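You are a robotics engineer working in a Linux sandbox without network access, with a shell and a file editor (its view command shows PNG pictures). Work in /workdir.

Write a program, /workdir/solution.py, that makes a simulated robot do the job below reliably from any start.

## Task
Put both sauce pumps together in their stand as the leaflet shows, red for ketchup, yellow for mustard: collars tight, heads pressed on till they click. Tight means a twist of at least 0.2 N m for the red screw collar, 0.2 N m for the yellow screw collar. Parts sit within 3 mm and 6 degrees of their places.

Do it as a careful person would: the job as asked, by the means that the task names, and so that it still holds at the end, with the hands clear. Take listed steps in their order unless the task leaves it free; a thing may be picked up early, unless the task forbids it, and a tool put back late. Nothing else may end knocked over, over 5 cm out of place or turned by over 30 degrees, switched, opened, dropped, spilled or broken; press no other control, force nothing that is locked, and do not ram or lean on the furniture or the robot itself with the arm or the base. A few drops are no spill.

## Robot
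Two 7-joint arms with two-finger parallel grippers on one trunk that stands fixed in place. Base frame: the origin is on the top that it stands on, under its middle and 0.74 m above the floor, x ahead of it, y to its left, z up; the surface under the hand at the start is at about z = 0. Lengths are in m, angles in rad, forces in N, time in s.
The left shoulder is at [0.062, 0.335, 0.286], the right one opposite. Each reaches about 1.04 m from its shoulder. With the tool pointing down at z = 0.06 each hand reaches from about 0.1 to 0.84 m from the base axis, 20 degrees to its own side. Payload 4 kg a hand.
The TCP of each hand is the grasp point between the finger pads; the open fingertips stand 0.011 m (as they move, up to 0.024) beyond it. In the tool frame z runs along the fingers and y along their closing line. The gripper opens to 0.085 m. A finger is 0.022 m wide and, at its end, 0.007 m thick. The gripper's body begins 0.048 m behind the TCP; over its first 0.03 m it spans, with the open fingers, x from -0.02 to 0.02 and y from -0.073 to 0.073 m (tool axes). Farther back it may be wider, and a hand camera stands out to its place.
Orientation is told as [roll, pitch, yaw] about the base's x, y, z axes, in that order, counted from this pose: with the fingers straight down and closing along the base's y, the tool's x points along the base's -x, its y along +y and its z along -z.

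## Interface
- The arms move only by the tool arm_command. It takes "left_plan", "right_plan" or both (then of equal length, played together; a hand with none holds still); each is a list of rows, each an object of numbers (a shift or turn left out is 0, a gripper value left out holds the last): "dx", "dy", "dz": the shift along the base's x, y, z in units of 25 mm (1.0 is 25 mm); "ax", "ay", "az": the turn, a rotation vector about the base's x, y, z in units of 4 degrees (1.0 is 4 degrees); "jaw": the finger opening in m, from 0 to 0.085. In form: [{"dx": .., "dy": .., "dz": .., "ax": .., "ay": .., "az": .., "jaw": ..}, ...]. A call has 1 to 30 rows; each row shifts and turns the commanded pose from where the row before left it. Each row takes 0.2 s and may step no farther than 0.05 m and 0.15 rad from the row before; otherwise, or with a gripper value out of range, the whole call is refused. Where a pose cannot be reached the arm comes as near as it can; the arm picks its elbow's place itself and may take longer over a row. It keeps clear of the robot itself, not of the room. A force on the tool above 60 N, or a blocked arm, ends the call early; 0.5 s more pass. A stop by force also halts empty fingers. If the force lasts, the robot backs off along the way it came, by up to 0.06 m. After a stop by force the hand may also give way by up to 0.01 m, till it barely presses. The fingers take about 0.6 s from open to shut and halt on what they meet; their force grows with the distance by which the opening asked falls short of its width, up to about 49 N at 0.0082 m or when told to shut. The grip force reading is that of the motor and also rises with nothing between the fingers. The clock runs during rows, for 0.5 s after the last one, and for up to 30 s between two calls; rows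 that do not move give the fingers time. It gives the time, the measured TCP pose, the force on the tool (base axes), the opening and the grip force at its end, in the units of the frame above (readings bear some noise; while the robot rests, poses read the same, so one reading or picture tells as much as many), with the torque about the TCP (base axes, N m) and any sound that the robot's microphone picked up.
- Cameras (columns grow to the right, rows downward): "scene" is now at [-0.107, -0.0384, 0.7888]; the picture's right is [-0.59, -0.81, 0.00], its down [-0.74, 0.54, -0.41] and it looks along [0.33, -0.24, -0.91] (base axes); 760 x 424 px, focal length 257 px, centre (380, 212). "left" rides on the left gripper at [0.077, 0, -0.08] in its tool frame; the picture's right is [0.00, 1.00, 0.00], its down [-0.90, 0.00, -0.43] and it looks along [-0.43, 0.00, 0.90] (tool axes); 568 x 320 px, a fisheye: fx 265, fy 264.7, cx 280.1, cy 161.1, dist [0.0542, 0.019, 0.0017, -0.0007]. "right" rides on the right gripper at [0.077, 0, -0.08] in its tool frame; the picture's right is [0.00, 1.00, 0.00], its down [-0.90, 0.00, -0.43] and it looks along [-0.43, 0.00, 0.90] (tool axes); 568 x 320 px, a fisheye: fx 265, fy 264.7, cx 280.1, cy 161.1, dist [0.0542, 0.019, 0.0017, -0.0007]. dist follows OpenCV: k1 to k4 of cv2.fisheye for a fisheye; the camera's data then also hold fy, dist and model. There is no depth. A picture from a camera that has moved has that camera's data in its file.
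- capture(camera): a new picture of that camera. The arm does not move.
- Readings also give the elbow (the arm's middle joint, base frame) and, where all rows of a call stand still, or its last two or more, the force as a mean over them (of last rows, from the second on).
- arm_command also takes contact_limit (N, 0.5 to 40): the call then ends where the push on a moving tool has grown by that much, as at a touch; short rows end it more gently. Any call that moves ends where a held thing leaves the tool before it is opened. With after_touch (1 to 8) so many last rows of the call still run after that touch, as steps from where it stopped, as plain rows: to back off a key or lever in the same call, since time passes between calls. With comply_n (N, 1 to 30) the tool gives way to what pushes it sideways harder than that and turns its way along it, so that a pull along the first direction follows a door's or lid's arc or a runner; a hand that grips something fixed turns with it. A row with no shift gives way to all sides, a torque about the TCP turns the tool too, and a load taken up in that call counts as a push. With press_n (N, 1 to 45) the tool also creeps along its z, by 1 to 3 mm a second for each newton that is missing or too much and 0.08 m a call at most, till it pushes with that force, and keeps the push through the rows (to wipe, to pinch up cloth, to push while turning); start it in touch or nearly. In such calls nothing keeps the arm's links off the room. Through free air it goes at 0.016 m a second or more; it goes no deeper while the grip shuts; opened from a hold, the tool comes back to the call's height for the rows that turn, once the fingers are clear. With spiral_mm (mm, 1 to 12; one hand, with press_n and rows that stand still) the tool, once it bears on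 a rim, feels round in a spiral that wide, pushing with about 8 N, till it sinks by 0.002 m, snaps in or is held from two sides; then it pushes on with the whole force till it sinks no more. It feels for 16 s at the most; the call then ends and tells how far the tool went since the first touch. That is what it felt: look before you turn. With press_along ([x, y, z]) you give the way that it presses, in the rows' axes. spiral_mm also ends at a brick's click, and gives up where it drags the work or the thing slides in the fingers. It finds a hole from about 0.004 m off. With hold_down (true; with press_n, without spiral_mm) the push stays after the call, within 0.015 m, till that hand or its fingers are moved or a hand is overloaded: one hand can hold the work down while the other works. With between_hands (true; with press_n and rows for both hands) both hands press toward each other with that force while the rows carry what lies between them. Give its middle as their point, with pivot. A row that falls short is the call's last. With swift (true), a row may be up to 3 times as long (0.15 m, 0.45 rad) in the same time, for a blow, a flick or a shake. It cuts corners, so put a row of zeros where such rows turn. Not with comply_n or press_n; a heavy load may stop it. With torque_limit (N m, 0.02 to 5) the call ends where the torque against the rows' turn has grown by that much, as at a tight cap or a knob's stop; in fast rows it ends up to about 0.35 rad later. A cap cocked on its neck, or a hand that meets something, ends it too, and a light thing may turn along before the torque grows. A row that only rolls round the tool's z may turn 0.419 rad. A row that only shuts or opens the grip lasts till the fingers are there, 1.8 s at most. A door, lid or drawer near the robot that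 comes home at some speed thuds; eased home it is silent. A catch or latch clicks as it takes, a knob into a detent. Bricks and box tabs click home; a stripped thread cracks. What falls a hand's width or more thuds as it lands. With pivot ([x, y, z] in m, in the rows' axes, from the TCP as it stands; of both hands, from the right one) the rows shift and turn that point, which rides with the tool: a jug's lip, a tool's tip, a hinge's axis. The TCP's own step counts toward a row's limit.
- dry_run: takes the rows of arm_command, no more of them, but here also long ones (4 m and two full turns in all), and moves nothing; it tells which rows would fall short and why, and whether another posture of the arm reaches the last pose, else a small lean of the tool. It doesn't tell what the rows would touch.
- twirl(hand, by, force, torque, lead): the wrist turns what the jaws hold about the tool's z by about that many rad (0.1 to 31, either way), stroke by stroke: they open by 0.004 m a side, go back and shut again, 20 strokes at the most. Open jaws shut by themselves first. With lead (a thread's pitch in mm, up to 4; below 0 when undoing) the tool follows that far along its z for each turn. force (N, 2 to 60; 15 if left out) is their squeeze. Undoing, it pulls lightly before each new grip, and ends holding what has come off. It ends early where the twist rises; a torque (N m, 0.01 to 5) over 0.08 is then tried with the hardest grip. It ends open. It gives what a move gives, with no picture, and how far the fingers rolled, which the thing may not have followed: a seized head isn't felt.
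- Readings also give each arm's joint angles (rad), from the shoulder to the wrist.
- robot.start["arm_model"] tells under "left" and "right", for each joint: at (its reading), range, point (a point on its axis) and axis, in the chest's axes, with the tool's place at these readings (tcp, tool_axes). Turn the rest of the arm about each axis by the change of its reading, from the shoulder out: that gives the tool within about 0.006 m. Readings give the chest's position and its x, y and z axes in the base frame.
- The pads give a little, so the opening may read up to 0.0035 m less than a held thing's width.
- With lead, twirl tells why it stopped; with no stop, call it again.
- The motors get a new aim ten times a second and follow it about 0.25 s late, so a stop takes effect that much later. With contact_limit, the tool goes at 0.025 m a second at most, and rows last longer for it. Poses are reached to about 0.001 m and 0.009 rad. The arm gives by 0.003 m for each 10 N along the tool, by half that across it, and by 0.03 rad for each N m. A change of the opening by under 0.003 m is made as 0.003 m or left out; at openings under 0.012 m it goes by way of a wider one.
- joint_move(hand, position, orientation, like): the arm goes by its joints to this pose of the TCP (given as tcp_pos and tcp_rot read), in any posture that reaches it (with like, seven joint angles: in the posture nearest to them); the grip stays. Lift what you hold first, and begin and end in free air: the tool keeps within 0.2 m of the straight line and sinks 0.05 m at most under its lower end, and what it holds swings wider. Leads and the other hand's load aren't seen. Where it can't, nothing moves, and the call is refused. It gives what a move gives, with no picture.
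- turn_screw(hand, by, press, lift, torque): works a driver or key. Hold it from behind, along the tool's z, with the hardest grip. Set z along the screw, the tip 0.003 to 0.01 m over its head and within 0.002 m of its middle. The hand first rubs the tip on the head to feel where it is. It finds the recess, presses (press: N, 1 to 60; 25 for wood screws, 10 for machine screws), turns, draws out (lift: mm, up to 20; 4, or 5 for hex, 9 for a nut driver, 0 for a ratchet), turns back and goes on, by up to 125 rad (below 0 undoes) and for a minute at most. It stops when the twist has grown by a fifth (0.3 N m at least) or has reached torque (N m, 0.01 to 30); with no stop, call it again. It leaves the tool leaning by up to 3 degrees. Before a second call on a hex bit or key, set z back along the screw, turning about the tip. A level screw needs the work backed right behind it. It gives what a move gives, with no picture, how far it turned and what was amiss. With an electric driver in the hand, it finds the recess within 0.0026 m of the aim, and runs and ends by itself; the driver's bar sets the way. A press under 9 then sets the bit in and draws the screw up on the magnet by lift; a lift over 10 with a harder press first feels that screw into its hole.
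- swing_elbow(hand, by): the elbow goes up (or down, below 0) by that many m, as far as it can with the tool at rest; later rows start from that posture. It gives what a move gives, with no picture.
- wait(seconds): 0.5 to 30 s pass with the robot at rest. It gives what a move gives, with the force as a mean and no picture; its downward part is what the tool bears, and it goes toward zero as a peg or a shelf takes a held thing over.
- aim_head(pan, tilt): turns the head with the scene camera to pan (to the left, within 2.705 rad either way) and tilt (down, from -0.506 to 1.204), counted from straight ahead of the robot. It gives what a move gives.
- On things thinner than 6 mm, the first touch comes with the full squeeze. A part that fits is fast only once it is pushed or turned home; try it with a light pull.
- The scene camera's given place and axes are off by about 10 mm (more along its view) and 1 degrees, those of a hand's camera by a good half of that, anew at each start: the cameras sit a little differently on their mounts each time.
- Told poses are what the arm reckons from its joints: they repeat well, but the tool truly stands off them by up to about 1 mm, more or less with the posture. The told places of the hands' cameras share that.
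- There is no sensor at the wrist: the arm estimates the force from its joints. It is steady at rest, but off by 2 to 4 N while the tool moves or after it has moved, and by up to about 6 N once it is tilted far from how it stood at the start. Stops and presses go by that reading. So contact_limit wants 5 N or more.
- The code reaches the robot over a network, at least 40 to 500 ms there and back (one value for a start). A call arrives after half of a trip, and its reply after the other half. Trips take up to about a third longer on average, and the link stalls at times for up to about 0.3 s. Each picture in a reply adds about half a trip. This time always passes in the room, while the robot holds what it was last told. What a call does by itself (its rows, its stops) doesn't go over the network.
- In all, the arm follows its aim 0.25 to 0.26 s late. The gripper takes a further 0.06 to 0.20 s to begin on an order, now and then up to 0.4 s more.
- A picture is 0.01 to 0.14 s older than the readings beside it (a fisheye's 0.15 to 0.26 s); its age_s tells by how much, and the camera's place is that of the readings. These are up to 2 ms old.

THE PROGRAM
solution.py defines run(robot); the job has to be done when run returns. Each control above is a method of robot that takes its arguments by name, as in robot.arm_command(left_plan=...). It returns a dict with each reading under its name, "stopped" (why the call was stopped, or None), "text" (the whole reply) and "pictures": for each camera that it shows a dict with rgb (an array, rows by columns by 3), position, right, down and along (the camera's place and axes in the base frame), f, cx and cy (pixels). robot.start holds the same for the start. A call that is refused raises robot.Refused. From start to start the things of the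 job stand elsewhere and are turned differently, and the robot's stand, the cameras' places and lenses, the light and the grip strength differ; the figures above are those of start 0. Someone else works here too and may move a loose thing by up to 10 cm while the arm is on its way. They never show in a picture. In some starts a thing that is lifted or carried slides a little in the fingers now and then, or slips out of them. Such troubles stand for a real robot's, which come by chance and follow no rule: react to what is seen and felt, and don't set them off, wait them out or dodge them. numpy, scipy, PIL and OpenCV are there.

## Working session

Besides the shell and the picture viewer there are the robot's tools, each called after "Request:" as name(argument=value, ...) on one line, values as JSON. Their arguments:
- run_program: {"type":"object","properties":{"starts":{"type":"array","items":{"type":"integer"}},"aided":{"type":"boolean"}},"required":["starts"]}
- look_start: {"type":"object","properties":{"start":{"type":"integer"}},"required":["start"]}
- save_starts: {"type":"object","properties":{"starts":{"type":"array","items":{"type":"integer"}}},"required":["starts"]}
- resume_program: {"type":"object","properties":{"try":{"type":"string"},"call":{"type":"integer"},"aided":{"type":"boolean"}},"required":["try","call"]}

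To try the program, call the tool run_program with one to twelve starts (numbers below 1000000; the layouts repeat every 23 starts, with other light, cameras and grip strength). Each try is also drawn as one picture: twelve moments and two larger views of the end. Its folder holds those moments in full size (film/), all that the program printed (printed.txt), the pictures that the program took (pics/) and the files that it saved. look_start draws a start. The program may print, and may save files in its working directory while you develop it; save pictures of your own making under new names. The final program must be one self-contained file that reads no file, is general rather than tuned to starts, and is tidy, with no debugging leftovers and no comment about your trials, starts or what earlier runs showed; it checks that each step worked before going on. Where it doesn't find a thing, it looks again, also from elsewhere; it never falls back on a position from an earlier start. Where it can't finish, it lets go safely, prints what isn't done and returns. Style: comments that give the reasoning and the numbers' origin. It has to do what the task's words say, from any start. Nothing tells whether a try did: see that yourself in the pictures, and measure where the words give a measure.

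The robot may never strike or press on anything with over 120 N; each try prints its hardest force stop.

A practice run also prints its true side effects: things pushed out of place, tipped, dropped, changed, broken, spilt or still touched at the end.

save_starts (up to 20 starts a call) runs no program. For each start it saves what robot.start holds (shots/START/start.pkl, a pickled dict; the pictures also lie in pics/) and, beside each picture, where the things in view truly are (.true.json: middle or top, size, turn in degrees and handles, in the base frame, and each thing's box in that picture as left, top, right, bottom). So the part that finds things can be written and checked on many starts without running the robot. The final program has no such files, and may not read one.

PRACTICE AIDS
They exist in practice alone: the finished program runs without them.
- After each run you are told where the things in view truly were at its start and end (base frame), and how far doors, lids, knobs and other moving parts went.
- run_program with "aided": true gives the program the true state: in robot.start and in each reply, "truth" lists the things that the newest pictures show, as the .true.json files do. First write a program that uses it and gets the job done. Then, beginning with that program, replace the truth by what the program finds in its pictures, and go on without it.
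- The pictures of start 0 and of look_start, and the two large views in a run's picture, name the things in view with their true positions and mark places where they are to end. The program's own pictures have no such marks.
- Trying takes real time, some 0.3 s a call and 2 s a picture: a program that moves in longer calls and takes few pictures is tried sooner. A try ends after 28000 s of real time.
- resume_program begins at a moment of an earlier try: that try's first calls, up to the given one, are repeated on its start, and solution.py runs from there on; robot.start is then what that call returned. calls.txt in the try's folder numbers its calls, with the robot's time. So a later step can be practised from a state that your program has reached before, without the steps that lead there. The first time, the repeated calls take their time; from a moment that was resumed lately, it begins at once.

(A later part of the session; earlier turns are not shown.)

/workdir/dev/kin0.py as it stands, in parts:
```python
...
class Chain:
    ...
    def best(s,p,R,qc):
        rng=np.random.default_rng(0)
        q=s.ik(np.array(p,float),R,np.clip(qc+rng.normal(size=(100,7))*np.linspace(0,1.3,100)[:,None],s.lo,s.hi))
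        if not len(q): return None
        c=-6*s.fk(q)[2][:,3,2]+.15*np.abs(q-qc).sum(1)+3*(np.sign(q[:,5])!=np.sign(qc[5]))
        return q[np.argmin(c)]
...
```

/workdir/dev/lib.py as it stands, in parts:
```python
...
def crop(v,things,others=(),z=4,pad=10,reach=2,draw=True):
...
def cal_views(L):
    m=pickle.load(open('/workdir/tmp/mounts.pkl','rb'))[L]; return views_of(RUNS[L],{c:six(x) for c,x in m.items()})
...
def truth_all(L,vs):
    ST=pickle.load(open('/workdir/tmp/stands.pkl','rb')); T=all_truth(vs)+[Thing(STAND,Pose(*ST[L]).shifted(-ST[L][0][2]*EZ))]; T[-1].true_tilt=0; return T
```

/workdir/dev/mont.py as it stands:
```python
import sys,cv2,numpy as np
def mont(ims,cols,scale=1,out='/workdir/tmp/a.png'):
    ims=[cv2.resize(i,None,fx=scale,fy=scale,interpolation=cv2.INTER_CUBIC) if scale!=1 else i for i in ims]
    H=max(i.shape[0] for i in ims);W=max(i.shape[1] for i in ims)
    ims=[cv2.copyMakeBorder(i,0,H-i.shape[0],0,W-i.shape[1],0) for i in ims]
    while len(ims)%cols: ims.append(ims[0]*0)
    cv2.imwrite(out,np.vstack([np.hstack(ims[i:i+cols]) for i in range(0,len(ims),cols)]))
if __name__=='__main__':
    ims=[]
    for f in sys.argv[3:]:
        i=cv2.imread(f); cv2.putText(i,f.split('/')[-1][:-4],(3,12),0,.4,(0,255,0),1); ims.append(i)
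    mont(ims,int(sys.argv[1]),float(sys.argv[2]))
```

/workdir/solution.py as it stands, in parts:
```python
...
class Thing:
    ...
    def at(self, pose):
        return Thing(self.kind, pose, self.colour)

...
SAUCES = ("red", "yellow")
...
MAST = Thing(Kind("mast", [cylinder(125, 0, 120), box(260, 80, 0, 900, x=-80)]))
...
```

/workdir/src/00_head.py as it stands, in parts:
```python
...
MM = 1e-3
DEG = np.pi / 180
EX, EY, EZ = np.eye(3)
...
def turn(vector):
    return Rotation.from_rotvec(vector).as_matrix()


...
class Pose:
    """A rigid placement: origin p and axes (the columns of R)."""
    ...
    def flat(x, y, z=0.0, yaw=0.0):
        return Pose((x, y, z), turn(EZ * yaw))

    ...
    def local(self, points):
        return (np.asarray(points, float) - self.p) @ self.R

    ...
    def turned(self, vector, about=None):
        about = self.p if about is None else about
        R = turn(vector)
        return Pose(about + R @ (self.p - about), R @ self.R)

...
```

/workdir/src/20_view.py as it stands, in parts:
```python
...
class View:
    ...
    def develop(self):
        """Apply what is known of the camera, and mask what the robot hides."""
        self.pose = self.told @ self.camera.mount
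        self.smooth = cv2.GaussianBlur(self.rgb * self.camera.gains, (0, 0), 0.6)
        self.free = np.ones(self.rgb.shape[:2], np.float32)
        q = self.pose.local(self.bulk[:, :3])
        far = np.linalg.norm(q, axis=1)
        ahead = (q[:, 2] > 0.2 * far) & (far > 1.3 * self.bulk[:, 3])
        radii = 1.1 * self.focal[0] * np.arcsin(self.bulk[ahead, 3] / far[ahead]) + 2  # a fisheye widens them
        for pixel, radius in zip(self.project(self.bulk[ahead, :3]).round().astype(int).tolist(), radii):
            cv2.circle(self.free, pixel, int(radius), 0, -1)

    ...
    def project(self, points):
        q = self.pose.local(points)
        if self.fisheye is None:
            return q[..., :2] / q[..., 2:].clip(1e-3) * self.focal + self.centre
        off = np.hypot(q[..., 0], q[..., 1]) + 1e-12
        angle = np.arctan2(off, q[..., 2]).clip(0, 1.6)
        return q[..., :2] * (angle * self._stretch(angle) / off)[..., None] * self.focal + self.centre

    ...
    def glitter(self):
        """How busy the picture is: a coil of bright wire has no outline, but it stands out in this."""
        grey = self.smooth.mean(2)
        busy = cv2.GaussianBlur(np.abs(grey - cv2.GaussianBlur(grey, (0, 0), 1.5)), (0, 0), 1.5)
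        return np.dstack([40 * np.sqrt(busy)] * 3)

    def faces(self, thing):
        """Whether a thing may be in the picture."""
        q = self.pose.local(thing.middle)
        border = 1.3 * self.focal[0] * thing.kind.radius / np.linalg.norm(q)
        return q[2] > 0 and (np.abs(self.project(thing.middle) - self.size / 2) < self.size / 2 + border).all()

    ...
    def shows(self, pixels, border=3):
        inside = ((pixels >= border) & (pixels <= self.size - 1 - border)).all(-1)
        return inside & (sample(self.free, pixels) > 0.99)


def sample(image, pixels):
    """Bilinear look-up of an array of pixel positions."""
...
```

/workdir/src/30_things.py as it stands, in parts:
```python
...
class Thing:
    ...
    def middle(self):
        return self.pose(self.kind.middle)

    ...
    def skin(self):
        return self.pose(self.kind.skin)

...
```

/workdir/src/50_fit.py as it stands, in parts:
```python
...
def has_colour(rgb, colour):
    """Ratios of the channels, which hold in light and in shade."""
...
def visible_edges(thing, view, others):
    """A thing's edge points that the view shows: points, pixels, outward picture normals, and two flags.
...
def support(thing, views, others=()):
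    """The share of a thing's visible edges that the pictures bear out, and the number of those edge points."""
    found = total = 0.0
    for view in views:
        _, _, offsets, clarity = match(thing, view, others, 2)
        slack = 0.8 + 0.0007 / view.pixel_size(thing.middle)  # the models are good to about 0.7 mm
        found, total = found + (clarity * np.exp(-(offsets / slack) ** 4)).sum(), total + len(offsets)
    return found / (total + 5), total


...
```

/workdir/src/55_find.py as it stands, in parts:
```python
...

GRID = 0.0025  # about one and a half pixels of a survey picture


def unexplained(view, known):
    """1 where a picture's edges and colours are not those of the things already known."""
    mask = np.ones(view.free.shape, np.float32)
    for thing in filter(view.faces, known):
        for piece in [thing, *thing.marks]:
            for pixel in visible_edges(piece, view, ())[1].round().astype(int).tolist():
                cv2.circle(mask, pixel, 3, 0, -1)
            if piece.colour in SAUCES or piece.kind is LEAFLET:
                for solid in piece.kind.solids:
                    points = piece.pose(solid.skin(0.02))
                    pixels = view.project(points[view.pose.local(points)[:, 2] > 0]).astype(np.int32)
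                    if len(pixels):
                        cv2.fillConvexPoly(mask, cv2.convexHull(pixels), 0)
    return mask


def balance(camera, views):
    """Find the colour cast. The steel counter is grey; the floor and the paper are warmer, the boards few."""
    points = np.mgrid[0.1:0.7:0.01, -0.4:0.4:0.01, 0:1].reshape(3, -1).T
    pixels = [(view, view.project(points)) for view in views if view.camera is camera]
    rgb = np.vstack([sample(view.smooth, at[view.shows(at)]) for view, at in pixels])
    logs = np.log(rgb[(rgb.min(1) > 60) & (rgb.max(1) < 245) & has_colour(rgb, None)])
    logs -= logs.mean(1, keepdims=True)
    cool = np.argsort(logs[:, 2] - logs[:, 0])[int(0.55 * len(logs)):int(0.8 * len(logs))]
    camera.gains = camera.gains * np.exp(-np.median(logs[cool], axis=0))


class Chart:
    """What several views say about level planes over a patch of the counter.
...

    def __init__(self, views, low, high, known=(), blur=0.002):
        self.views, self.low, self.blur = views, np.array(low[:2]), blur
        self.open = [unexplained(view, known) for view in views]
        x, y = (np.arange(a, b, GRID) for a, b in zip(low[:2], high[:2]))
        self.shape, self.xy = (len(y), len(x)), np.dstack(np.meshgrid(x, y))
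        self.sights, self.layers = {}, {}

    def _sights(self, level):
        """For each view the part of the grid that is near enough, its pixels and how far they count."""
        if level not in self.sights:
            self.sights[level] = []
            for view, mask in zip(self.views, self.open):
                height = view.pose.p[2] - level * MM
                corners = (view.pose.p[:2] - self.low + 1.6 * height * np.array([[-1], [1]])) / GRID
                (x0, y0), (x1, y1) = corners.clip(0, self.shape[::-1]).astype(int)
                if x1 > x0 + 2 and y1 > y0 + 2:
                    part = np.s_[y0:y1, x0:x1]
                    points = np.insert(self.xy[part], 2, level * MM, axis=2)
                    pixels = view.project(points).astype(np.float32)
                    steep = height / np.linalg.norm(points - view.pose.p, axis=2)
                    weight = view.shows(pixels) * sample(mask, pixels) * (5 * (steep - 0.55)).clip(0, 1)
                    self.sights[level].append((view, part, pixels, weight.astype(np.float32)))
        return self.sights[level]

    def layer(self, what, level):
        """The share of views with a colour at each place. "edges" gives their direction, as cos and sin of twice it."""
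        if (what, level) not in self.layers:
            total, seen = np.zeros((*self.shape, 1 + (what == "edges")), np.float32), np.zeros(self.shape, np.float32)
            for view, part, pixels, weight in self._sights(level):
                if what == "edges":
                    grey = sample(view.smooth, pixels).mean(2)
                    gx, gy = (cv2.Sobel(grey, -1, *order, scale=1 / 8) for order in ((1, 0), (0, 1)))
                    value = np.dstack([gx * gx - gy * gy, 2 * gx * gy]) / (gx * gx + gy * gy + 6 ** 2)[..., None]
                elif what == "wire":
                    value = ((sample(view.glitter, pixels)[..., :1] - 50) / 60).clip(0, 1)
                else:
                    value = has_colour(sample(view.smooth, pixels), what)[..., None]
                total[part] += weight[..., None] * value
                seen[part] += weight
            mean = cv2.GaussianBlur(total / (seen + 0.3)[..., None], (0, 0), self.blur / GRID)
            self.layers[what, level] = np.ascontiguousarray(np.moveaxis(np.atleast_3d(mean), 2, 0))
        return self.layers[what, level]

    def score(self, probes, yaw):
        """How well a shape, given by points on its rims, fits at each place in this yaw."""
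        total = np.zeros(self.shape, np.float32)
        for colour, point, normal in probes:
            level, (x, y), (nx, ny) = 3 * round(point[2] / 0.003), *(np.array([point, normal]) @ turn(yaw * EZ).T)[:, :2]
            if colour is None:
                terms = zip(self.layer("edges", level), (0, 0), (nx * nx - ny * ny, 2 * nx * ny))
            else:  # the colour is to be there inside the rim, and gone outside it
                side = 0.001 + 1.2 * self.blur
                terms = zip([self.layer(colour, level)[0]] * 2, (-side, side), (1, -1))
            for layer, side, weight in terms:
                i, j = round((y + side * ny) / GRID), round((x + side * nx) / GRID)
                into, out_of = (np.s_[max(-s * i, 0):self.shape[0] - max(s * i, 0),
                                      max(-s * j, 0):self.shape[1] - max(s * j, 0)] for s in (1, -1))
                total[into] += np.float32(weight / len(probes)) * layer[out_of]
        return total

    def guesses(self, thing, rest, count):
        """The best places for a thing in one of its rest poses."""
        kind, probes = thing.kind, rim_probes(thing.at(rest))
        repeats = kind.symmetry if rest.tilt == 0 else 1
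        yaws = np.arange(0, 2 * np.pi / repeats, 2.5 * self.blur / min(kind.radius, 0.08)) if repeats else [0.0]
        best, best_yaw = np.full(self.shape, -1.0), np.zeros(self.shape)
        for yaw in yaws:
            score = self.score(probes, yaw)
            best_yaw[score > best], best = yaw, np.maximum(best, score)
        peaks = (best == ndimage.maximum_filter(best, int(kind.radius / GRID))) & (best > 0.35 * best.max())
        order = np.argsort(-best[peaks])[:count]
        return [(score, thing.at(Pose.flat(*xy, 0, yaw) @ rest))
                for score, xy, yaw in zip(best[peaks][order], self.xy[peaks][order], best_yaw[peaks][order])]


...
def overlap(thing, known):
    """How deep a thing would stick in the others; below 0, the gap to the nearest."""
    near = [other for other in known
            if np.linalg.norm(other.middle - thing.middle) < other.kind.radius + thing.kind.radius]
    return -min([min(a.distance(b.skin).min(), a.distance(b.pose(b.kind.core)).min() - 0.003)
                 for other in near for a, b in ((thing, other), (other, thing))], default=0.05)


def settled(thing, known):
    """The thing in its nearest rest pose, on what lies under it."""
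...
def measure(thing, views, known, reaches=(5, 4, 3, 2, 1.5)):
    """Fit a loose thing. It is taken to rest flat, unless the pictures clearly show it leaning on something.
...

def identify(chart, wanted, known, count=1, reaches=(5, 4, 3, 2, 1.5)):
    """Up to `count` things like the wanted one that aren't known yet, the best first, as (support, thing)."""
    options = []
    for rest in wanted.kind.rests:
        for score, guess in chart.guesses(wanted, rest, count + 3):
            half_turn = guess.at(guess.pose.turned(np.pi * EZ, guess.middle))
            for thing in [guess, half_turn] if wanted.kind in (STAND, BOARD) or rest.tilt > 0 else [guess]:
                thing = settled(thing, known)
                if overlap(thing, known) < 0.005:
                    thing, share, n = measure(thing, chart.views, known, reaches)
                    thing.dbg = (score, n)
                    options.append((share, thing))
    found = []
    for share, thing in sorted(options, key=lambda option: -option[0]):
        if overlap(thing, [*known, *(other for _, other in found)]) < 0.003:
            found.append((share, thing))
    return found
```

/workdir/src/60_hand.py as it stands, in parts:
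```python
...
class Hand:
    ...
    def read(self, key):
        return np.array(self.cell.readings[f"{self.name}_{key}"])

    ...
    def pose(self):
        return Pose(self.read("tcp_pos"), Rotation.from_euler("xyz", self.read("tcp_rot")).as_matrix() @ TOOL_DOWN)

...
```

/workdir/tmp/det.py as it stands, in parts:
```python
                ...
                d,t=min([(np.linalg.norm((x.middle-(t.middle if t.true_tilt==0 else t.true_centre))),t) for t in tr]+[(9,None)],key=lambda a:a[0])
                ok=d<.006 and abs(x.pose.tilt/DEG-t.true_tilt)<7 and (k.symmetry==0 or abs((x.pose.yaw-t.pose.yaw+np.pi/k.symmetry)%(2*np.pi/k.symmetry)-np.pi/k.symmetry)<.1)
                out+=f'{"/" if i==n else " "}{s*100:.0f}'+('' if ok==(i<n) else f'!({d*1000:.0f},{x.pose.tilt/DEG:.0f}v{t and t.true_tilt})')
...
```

View /workdir/tmp/a.png

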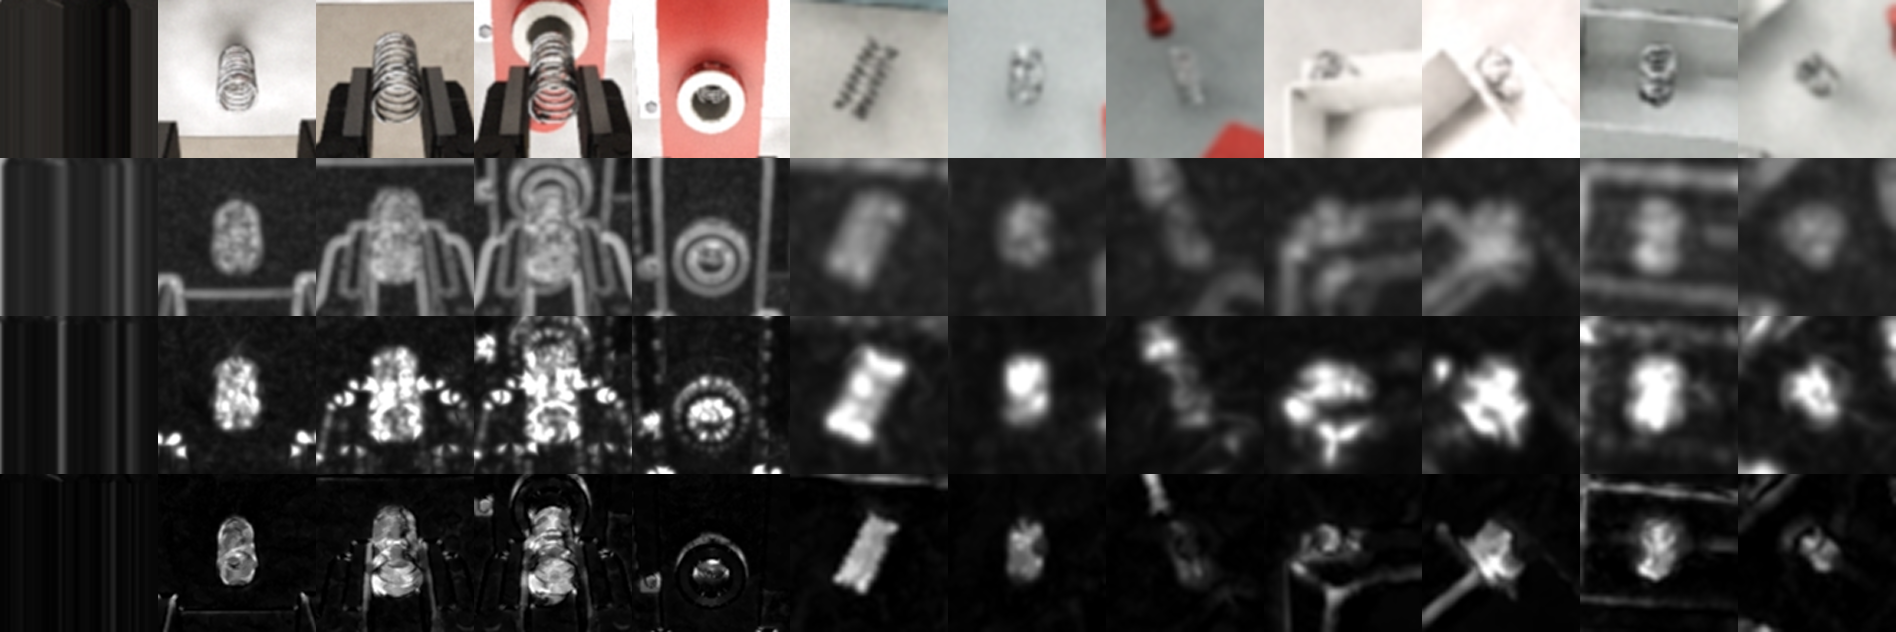

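```bash
cd /workdir && python3 - <<'E'
s=open('src/20_view.py').read()
a=s.index('        """How busy the picture'); b=s.index('    def faces(')
s=s[:a]+'''        """A coil of wire has no outline, but its light and dark alternate: steps and single lines drop out of this."""
        wide, narrow = (cv2.getStructuringElement(cv2.MORPH_ELLIPSE, (size, size)) for size in (7, 5))
        grey = self.smooth.mean(2)
        swing = cv2.morphologyEx(grey, cv2.MORPH_CLOSE, wide) - cv2.morphologyEx(grey, cv2.MORPH_OPEN, wide)
        swing = cv2.morphologyEx(swing, cv2.MORPH_OPEN, narrow)
        return np.dstack([cv2.GaussianBlur(100 * np.tanh(swing / 25), (0, 0), 0.8)] * 3)

'''+s[b:]
open('src/20_view.py','w').write(s)
s=open('src/55_find.py').read()
s=s.replace("value = ((sample(view.glitter, pixels)[..., :1] - 50) / 60).clip(0, 1)","value = sample(view.glitter, pixels)[..., :1] / 100")
open('src/55_find.py','w').write(s)
E
cat > tmp/t.py <<'E'
exec(open('dev/lib.py').read())
for L in eval(sys.argv[1]):
    vs=cal_views(L); T=truth_all(L,vs); known=[MAST]+[t for t in T if t.kind is not SPRING and t.true_tilt<30]
    if not any(t.kind is LEAFLET for t in T) or sum(t.kind is BOARD for t in T)<2:
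        ch=Chart(vs,(-.1,-.8),(1.2,.8),known)
        if not any(t.kind is LEAFLET for t in T): known+=[identify(ch,Thing(LEAFLET),known)[0][1]]
        if sum(t.kind is BOARD for t in T)<2: known+=[t for s,t in identify(ch,Thing(BOARD,None,'blue'),known,2)[:2-sum(t.kind is BOARD for t in T)]]
    ch=Chart(vs,(-.1,-.8),(1.2,.8),known)
    tr=[t for t in T if t.kind is SPRING]
    f=identify(ch,Thing(SPRING,None,'wire'),known,2)
    print(L,[t.true_tilt for t in tr],' '.join(f"{s*100:.0f}({x.dbg[0]*100:.0f},{x.pose.tilt/DEG:.0f})"+(f"[{d*1000:.1f}]" if (d:=min(np.linalg.norm(x.middle-t.true_centre) for t in tr))<.02 else '') for s,x in f[:5]),flush=True)
E
cat > dev/par.sh <<'E'
#!/bin/bash
# usage: par.sh script  -> runs layouts split over two processes
export OMP_NUM_THREADS=1 OPENBLAS_NUM_THREADS=1
A=${2:-"range(23)"}
timeout 570 python3 $1 "list($A)[0::2]" > tmp/o1 2>&1 & timeout 570 python3 $1 "list($A)[1::2]" > tmp/o2 2>&1; wait; cat tmp/o1 tmp/o2 | sort -n -s -k1,1
E
chmod +x dev/par.sh; dev/par.sh tmp/t.py
```

```text
0 [90, 0] 68(50,90)[1.6] 54(33,0)[1.1]
1 [0, 0] 53(34,0)[1.2] 51(39,0)[2.2] 31(22,90) 30(30,90) 13(20,90)
2 [0, 0] 39(22,0)[1.3] 32(26,0)[0.9] 15(15,90) 13(23,0) 9(17,90)
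3 [0, 0] 57(33,0)[2.0] 56(30,0)[1.1] 18(21,90) 15(23,90)
4 [0, 0] 43(25,0)[1.5] 41(31,0)[1.9] 10(23,0)
5 [0, 0] 47(20,90) 43(28,0)[0.6] 41(26,0)[0.8] 15(21,90) 11(20,0)
6 [0, 0] 54(35,0)[0.9] 47(28,0)[2.6] 12(26,0) 2(14,0) 0(17,90)
7 [0, 0] 43(26,0)[1.3] 40(24,0)[1.7] 10(22,0)
8 [0, 0] 51(30,0)[0.8] 44(22,0)[1.4] 15(15,90) 12(17,0)
9 [0, 0] 50(28,0)[2.8] 32(26,0)[1.8] 26(22,9) 10(21,0) 6(18,90)
10 [0, 0] 51(28,0)[2.5] 43(33,0)[2.1] 15(22,90) 13(23,0)
11 [0, 0] 51(26,0)[0.9] 37(28,0)[2.5] 17(21,90) 11(23,0) 9(17,90)
12 [0, 90] 60(36,90)[1.8] 51(30,0)[1.2] 15(24,90)
13 [0, 0] 46(24,0)[2.9] 38(21,0)[1.9] 23(17,6) 12(16,90) 12(16,90)
14 [0, 0] 46(27,0)[2.3] 46(32,0)[1.4] 45(20,90) 45(20,90) 0(14,0)
15 [0, 0] 51(35,0)[1.4] 37(26,0)[1.4] 11(23,0) 9(20,90) 1(16,0)
16 [0, 0] 49(28,0)[2.3] 30(26,0)[1.2] 21(24,90) 10(21,0)
17 [0, 0] 41(34,0)[0.8] 35(25,0)[3.0] 10(22,0)
18 [0, 0] 52(27,0)[0.0] 45(26,0)[1.7] 11(21,0)
19 [0, 0] 38(23,0)[2.4] 38(27,0)[1.4] 20(23,0) 15(16,0) 9(22,0)
20 [0, 0] 51(34,0)[0.5] 47(24,0)[3.2] 10(21,90) 10(14,0) 9(19,90)
21 [0, 0] 51(30,0)[1.1] 40(24,0)[1.5] 19(24,90) 12(21,0) 10(16,90)
22 [0, 0] 46(28,0)[1.7] 43(32,0)[1.5] 13(16,90) 10(25,0) 0(16,0)
```

```bash
cd /workdir && cat > tmp/t.py <<'E'
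exec(open('dev/lib.py').read())
ims=[]
def best_views(vs,t,n): return sorted([v for v in vs if v.faces(t) and v.shows(v.project(t.middle[None]),8)[0]],key=lambda v:np.linalg.norm(v.pose.p-t.middle))[:n]
for L in (5,14):
    vs=cal_views(L); T=truth_all(L,vs); known=[MAST]+[t for t in T if t.kind is not SPRING and t.true_tilt<30]
    ch=Chart(vs,(-.1,-.8),(1.2,.8),known)
    for s,x in identify(ch,Thing(SPRING,None,'wire'),known,2):
        if x.pose.tilt>1 and s>.4:
            print(x.pose.p,support(x,vs,known)); ims+=[crop(v,[x],known,z=300,pad=40) for v in best_views(vs,x,2)]
vs=cal_views(9); T=truth_all(9,vs)
for t in T:
    if t.kind is BARREL and t.true_tilt: print(t.true_centre,t.true_tilt); ims+=[crop(v,[t],z=300,pad=30,draw=False) for v in best_views(vs,t,6)]
mont(ims,6)
E
python3 tmp/t.py
```

```text
[ 0.085 -0.654  0.009] (np.float64(0.47366651176837765), 14.0)
[ 0.141 -0.639  0.009] (np.float64(0.45273409695424727), 18.0)
[ 0.118 -0.642  0.009] (np.float64(0.4471924440731427), 15.0)
[ 0.515 -0.043  0.06 ] 21
```

View /workdir/tmp/a.png

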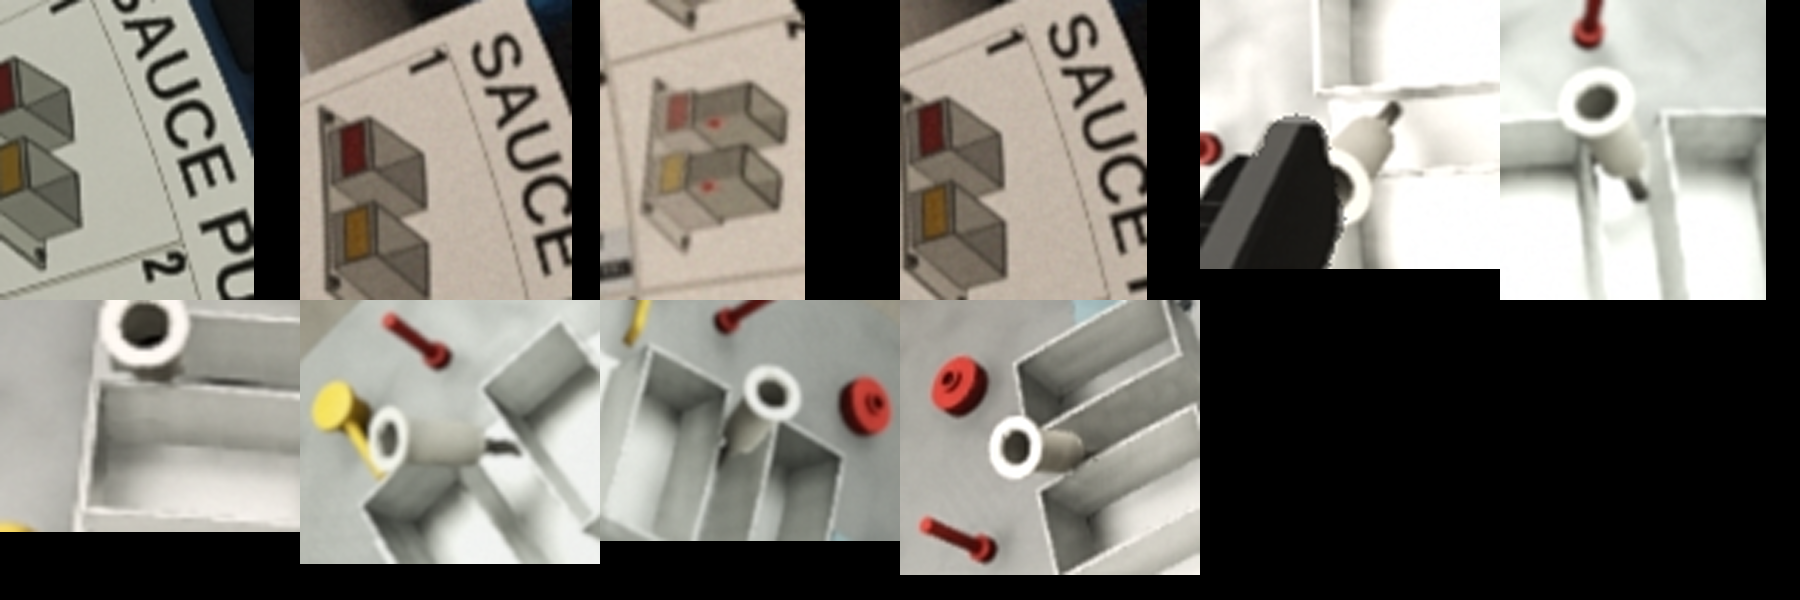

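```bash
cd /workdir && python3 - <<'E'
s=open('src/55_find.py').read()
a=s.index('    def __init__(self, views, low'); b=s.index('    def score(')
s=s[:a]+'''    def __init__(self, views, low, high, known=(), blur=0.002):
        self.views, self.low, self.blur = views, np.array(low[:2]), blur
        self.shape = tuple(TILE * np.ceil((high[:2] - self.low) / GRID / TILE).astype(int)[::-1])
        self.masks, self.layers = [unexplained(view, known) for view in views], {}

    def _sight(self, view, mask, level):
        """The part of the grid that a view sees steeply enough, its pixels, and how far each counts."""
        height = view.pose.p[2] - level * MM
        corners = (view.pose.p[:2] - self.low + 1.6 * abs(height) * np.array([[-1], [1]])) / GRID / TILE
        (x0, y0), (x1, y1) = corners.clip([[0], [1]], np.array(self.shape[::-1]) // TILE - [[1], [0]]).astype(int)
        x1, y1 = max(x1, x0 + 1), max(y1, y0 + 1)
        cells = TILE * np.dstack(np.meshgrid(np.arange(x0, x1), np.arange(y0, y1))) + (TILE - 1) / 2
        points = np.insert(self.low + GRID * cells, 2, level * MM, axis=2)
        steep = height / np.linalg.norm(points - view.pose.p, axis=2)
        coarse = np.dstack([view.project(points), (5 * (steep - 0.55)).clip(0, 1)]).astype(np.float32)
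        fine = cv2.resize(coarse, None, fx=TILE, fy=TILE)
        pixels = np.ascontiguousarray(fine[..., :2])
        weight = fine[..., 2] * cv2.remap(mask, pixels, None, cv2.INTER_LINEAR)
        return np.s_[TILE * y0:TILE * y1, TILE * x0:TILE * x1], pixels, weight

    def layer(self, what, level):
        """The share of views with a colour at each place. "edges" gives their direction, as cos and sin of twice it."""
        if (what, level) not in self.layers:
            total, seen = np.zeros((2, *self.shape), np.float32), np.full(self.shape, 0.3, np.float32)
            for view, mask in zip(self.views, self.masks):
                part, pixels, weight = self._sight(view, mask, level)
                if what == "edges":
                    grey = cv2.remap(view.grey, pixels, None, cv2.INTER_LINEAR)
                    gx, gy = (cv2.Sobel(grey, -1, *order, scale=1 / 8) for order in ((1, 0), (0, 1)))
                    gain = weight / (gx * gx + gy * gy + 6 ** 2)  # a step of 12 grey levels counts half
                    values = gain * (gx * gx - gy * gy), gain * 2 * gx * gy
                else:
                    values = [weight * cv2.remap(view.coloured(what), pixels, None, cv2.INTER_LINEAR)]
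                for plane, value in zip(total, values):
                    plane[part] += value
                seen[part] += weight
            self.layers[what, level] = [cv2.GaussianBlur(plane / seen, (0, 0), self.blur / GRID)
                                        for plane in total[:1 + (what == "edges")]]
        return self.layers[what, level]

'''+s[b:]
s=s.replace('''GRID = 0.0025  # about one and a half pixels of a survey picture
''','''GRID = 0.0025  # about one and a half pixels of a survey picture
TILE = 4  # the lens is worked out once for so many cells each way
''')
s=s.replace('''        total = np.zeros(self.shape, np.float32)
        for colour, point, normal in probes:
            level, (x, y), (nx, ny) = 3 * round(point[2] / 0.003), *(np.array([point, normal]) @ turn(yaw * EZ).T)[:, :2]
''','''        total, R = np.zeros(self.shape, np.float32), turn(yaw * EZ)
        for colour, point, normal in probes:
            (x, y, z), (nx, ny, _) = R @ point, R @ normal
            level = 4 * round(z / 0.004)
''')
s=s.replace("                total[into] += np.float32(weight / len(probes)) * layer[out_of]","                cv2.scaleAdd(layer[out_of], weight / len(probes), total[into], total[into])")
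s=s.replace('''        order = np.argsort(-best[peaks])[:count]
        return [(score, thing.at(Pose.flat(*xy, 0, yaw) @ rest))
                for score, xy, yaw in zip(best[peaks][order], self.xy[peaks][order], best_yaw[peaks][order])]
''','''        cells = np.argwhere(peaks)[np.argsort(-best[peaks])[:count]]
        return [(best[i, j], thing.at(Pose.flat(*self.low + GRID * np.array([j, i]), 0, best_yaw[i, j]) @ rest))
                for i, j in cells]
''')
s=s.replace("best, best_yaw = np.full(self.shape, -1.0), np.zeros(self.shape)","best, best_yaw = np.zeros((2, *self.shape), np.float32)")
a=s.index('def unexplained('); b=s.index('def balance(')
s=s[:a]+'''def unexplained(view, known):
    """1 where a picture shows neither the robot nor the edges and colours of things already known."""
    mask = cv2.erode(view.free, np.ones((5, 5)), borderValue=0)
    for thing in filter(view.faces, known):
        for piece in [thing, *thing.marks]:
            for pixel in visible_edges(piece, view, ())[1].round().astype(int).tolist():
                cv2.circle(mask, pixel, 3, 0, -1)
            if piece.colour in SAUCES or piece.kind in (LEAFLET, MAST.kind):
                for solid in piece.kind.solids:
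                    points = piece.pose(solid.skin(0.02))
                    pixels = view.project(points[view.pose.local(points)[:, 2] > 0]).astype(np.int32)
                    if len(pixels):
                        cv2.fillConvexPoly(mask, cv2.convexHull(pixels), 0)
    return mask


'''+s[b:]
a=s.index('def identify(')
s=s[:a]+'''def variants(guess, known):
    """A chart tells neither the ends of a long thing apart, nor whether a tall one leans on a bay's rim."""
    guess = settled(guess, known)
    yield guess
    if guess.kind in (STAND, BOARD) or guess.pose.tilt > 1 and guess.kind is not SPRING:
        yield guess.at(guess.pose.turned(np.pi * EZ, guess.middle))
    elif guess.kind in (BARREL, PLUNGER) and overlap(guess, [thing for thing in known if thing.kind is STAND]) > -0.01:
        for heading in np.arange(6) * 60 * DEG:
            yield guess.at(guess.pose.turned(turn(heading * EZ) @ EX * 18 * DEG, guess.pose(guess.kind.height * EZ)))


def identify(chart, wanted, known, count=1, reaches=(5, 4, 3, 2, 1.5)):
    """Things like the wanted one that aren't known yet, the best first, as (support, thing)."""
    options = []
    for rest in wanted.kind.rests:
        for score, guess in chart.guesses(wanted, rest, count + 2):
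            for thing in variants(guess, known):
                if overlap(thing, known) < 0.006:
                    thing, share, n = measure(thing, chart.views, known, reaches)
                    thing.dbg = (score, n)
                    options.append((share * n / (n + 10), thing))
    found = []
    for share, thing in sorted(options, key=lambda option: -option[0]):
        if overlap(thing, [*known, *(other for _, other in found)]) < 0.004:
            found.append((share, thing))
    return found
'''
open('src/55_find.py','w').write(s)

s=open('src/20_view.py').read()
s=s.replace('''        self.free = np.ones(self.rgb.shape[:2], np.float32)
''','''        self.grey, self.masks = self.smooth.mean(2), {}
        self.free = np.ones(self.rgb.shape[:2], np.float32)
''')
s=s.replace('''        grey = self.smooth.mean(2)
        swing = cv2.morphologyEx(grey, cv2.MORPH_CLOSE, wide) - cv2.morphologyEx(grey, cv2.MORPH_OPEN, wide)''','''        swing = cv2.morphologyEx(self.grey, cv2.MORPH_CLOSE, wide) - cv2.morphologyEx(self.grey, cv2.MORPH_OPEN, wide)''')
s=s.replace('''    def faces(self''','''    def coloured(self, colour):
        if colour not in self.masks:
            mask = self.glitter[..., 0] / 100 if colour == "wire" else has_colour(self.smooth, colour)
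            self.masks[colour] = mask.astype(np.float32)
        return self.masks[colour]

    def faces(self''')
open('src/20_view.py','w').write(s)
s=open('src/50_fit.py').read()
s=s.replace("return found / (total + 5), total","return found / (total + 1), total")
open('src/50_fit.py','w').write(s)
E
sed -i 's/T=all_truth(vs)+.*/T=truth_all(L,vs)/; s/ok=d<.006 and/ok=t is None or d>.3 and i<n and k in(BOARD,) or d<.009 and/' tmp/det.py; dev/par.sh tmp/det.py
```

```text
0  lea 62/5 sta 76 boa 69 53 jar 85 73/16 lid 78 lid 76 hea 86 hea 85 bar 82 74/23 col 77/6 col 74 plu 73 plu 77 spr 66 53 31s
1  lea 67 sta 64/12 boa 75 61 jar 70 69/10 lid 69 lid 75 hea 84 hea 82 bar 69 68/40 col 74/6 col 63 plu 62 plu 67 spr 52 49/26 29s
2  lea 54 sta 71 boa 61 52 jar 72 71/8 lid 70 lid 69 hea 86 hea 84 bar 72 65/20 col 70 col 67 plu 61 plu 67 spr 39 30/16 34s
3  lea 58 sta 75 boa 74 52 jar 83 78/25 lid 75 lid 77 hea 87 hea 87 bar 81 76/30 col 81 col 82 plu 73 plu 77 spr 56 55/15 35s
4  lea 51 sta 75 boa 67 54 jar 75 74/12 lid 74 lid 76 hea 87 hea 92 bar 81 79/20 col 73 col 72 plu 67 plu 70/2 spr 42 40/24 31s
5  lea 60 sta 70/14 boa 71 54 jar 73 68/9 lid 71 lid 76 hea 84/19 hea 89 bar 82 81/19 col 59/3 col 70 plu 64 plu 62/0 spr 42 40/23 38s
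6  lea 61 sta 72/17 boa 69 55 jar 78 71 lid 70 lid 73 hea 87 hea 84 bar 78 74/22 col 72 col 74 plu 61 plu 65 spr 52 47/16 30s
7  lea 48 sta 67 boa 71 54 jar 78 70/10 lid 70 lid 74 hea 83 hea 88 bar 71 71/19 col 63 col 65 plu 55 plu 68 spr 42 39/17 33s
8  lea 58 sta 71 boa 67 58 jar 62 45/21 lid 72 lid 71 hea 85 hea 80 bar 78 77/19 col 68 col 65 plu 61 plu 65 spr 50 43/14 29s
9  lea 48 sta 64 boa 64 48 jar 66 63/10 lid 66 lid 63 hea 80 hea 81 bar 77 67/23 col 68 col 63 plu 59 plu 66 spr 49 32/20 33s
10  lea 64 sta 66/6 boa 64 52 jar 79 75/9 lid 69 lid 69 hea 86 hea 80 bar 79 73/16 col 75 col 8!(300,0v12) plu 52 plu 15!(296,4v0)/12 spr 50 42/17 40s
11  lea 50 sta 72 boa 66 59 jar 75 74/10 lid 72 lid 73 hea 82 hea 88 bar 78 77/18 col 71 col 69 plu 63 plu 66 spr 50 32/28 33s
12  lea 59 sta 67 boa 67 54 jar 66 62 lid 72 lid 59 hea 80 hea 80/20 bar 78 73/26 col 70 col 59/7 plu 62 plu 69 spr 57 49/14 30s
13  lea 46/9 sta 70 boa 57 50 jar 76 65/5 lid 66/6 lid 68 hea 86 hea 86 bar 68 56/33 col 65/5 col 66 plu 62/10 plu 62 spr 45 37/11 34s
14  lea 48 sta 67 boa 63 50 jar 83 76/11 lid 71 lid 74 hea 84 hea 85 bar 83 74/21 col 73 col 72 plu 61 plu 70/4 spr 45 45/13 36s
15  lea 56 sta 66 boa 68 53 jar 72 67/8 lid 72 lid 37/13 hea 84 hea 78 bar 76 70/21 col 69 col 67 plu 64 plu 66 spr 50 35/21 33s
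16  lea 49 sta 65/9 boa 67 60 jar 64 56 lid 71 lid 69 hea 74 hea 85 bar 76 75/22 col 66 col 65 plu 60 plu 66/1 spr 48 29/20 39s
17  lea 63/9 sta 76 boa 73 60 jar 82 80/7 lid 76 lid 79 hea 76 hea 89 bar 78 76/38 col 77 col 75 plu 71 plu 69 spr 40 34/17 34s
18  lea 51 sta 72 boa 71 59 jar 79 78 lid 74 lid 74 hea 87 hea 90 bar 80 77/19 col 73 col 77 plu 67 plu 72 spr 51 44/21 35s
19  lea 50 sta 67 boa 65 48 jar 72 64/4 lid 74 lid 69 hea 83 hea 83 bar 81 80/25 col 68 col 69 plu 65 plu 64 spr 39 38/17 33s
20  lea 55/7 sta 77 boa 58 42 jar 89 69/22 lid 74 lid 78 hea 85 hea 84/12 bar 87 79/58 col 71 col 77 plu 67 plu 73 spr 50 44/20 39s
21  lea 51 sta 68/7 boa 66 54 jar 72 65/9 lid 65 lid 71 hea 83 hea 83 bar 75 70/24 col 66 col 76 plu 64 plu 70 spr 50 40/31 36s
22  lea 63 sta 66 boa 63 55 jar 77 75/10 lid 68 lid 68 hea 78 hea 81 bar 75 75/24 col 67 col 70 plu 59/1 plu 70 spr 46 42/17 35s
```

```bash
cd /workdir && cat >> dev/lib.py <<'E'
def best_views(vs,t,n,b=8): return sorted([v for v in vs if v.faces(t) and v.shows(v.project(t.middle[None]),b)[0]],key=lambda v:np.linalg.norm(v.pose.p-t.middle))[:n]
E
cat > tmp/t.py <<'E'
exec(open('dev/lib.py').read())
ims=[]
vs=cal_views(10); T=truth_all(10,vs)
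for t in T:
    if t.colour=='yellow' and t.kind in(COLLAR,PLUNGER): print(t,t.true_centre,t.true_tilt); ims+=[crop(v,[t],z=300,pad=30,draw=False) for v in best_views(vs,t,3)]
vs=cal_views(15); T=truth_all(15,vs)
for t in T:
    if t.colour=='yellow' and t.kind in(LID,): print(t,t.true_centre,t.true_tilt); ims+=[crop(v,[t],z=300,pad=10) for v in best_views(vs,t,6)]
for L in (3,1,5):
  vs=cal_views(L); T=truth_all(L,vs)
  ch=Chart(vs,(-.1,-.8),(1.2,.8))
  for s,t in identify(ch,Thing(BOARD,None,'blue'),[],2)[:2]: print(s,t.pose.yaw/DEG); ims+=[crop(v,[t],z=300,pad=5) for v in best_views(vs,t,2,40)]
mont(ims,6)
E
python3 tmp/t.py
```

```text
yellow plunger [0.381 0.267 0.033] 0
yellow collar [ 0.374 -0.029  0.016] 12
yellow lid [0.392 0.246 0.013] 0
0.7349311639019908 80.63703314530335
0.5187160382569207 66.51584634959256
0.749079936962518 121.85665526005485
0.6121384217382565 149.69326251785952
0.7089041800921734 126.30359556151008
0.5357886197912088 129.22955295197727
```

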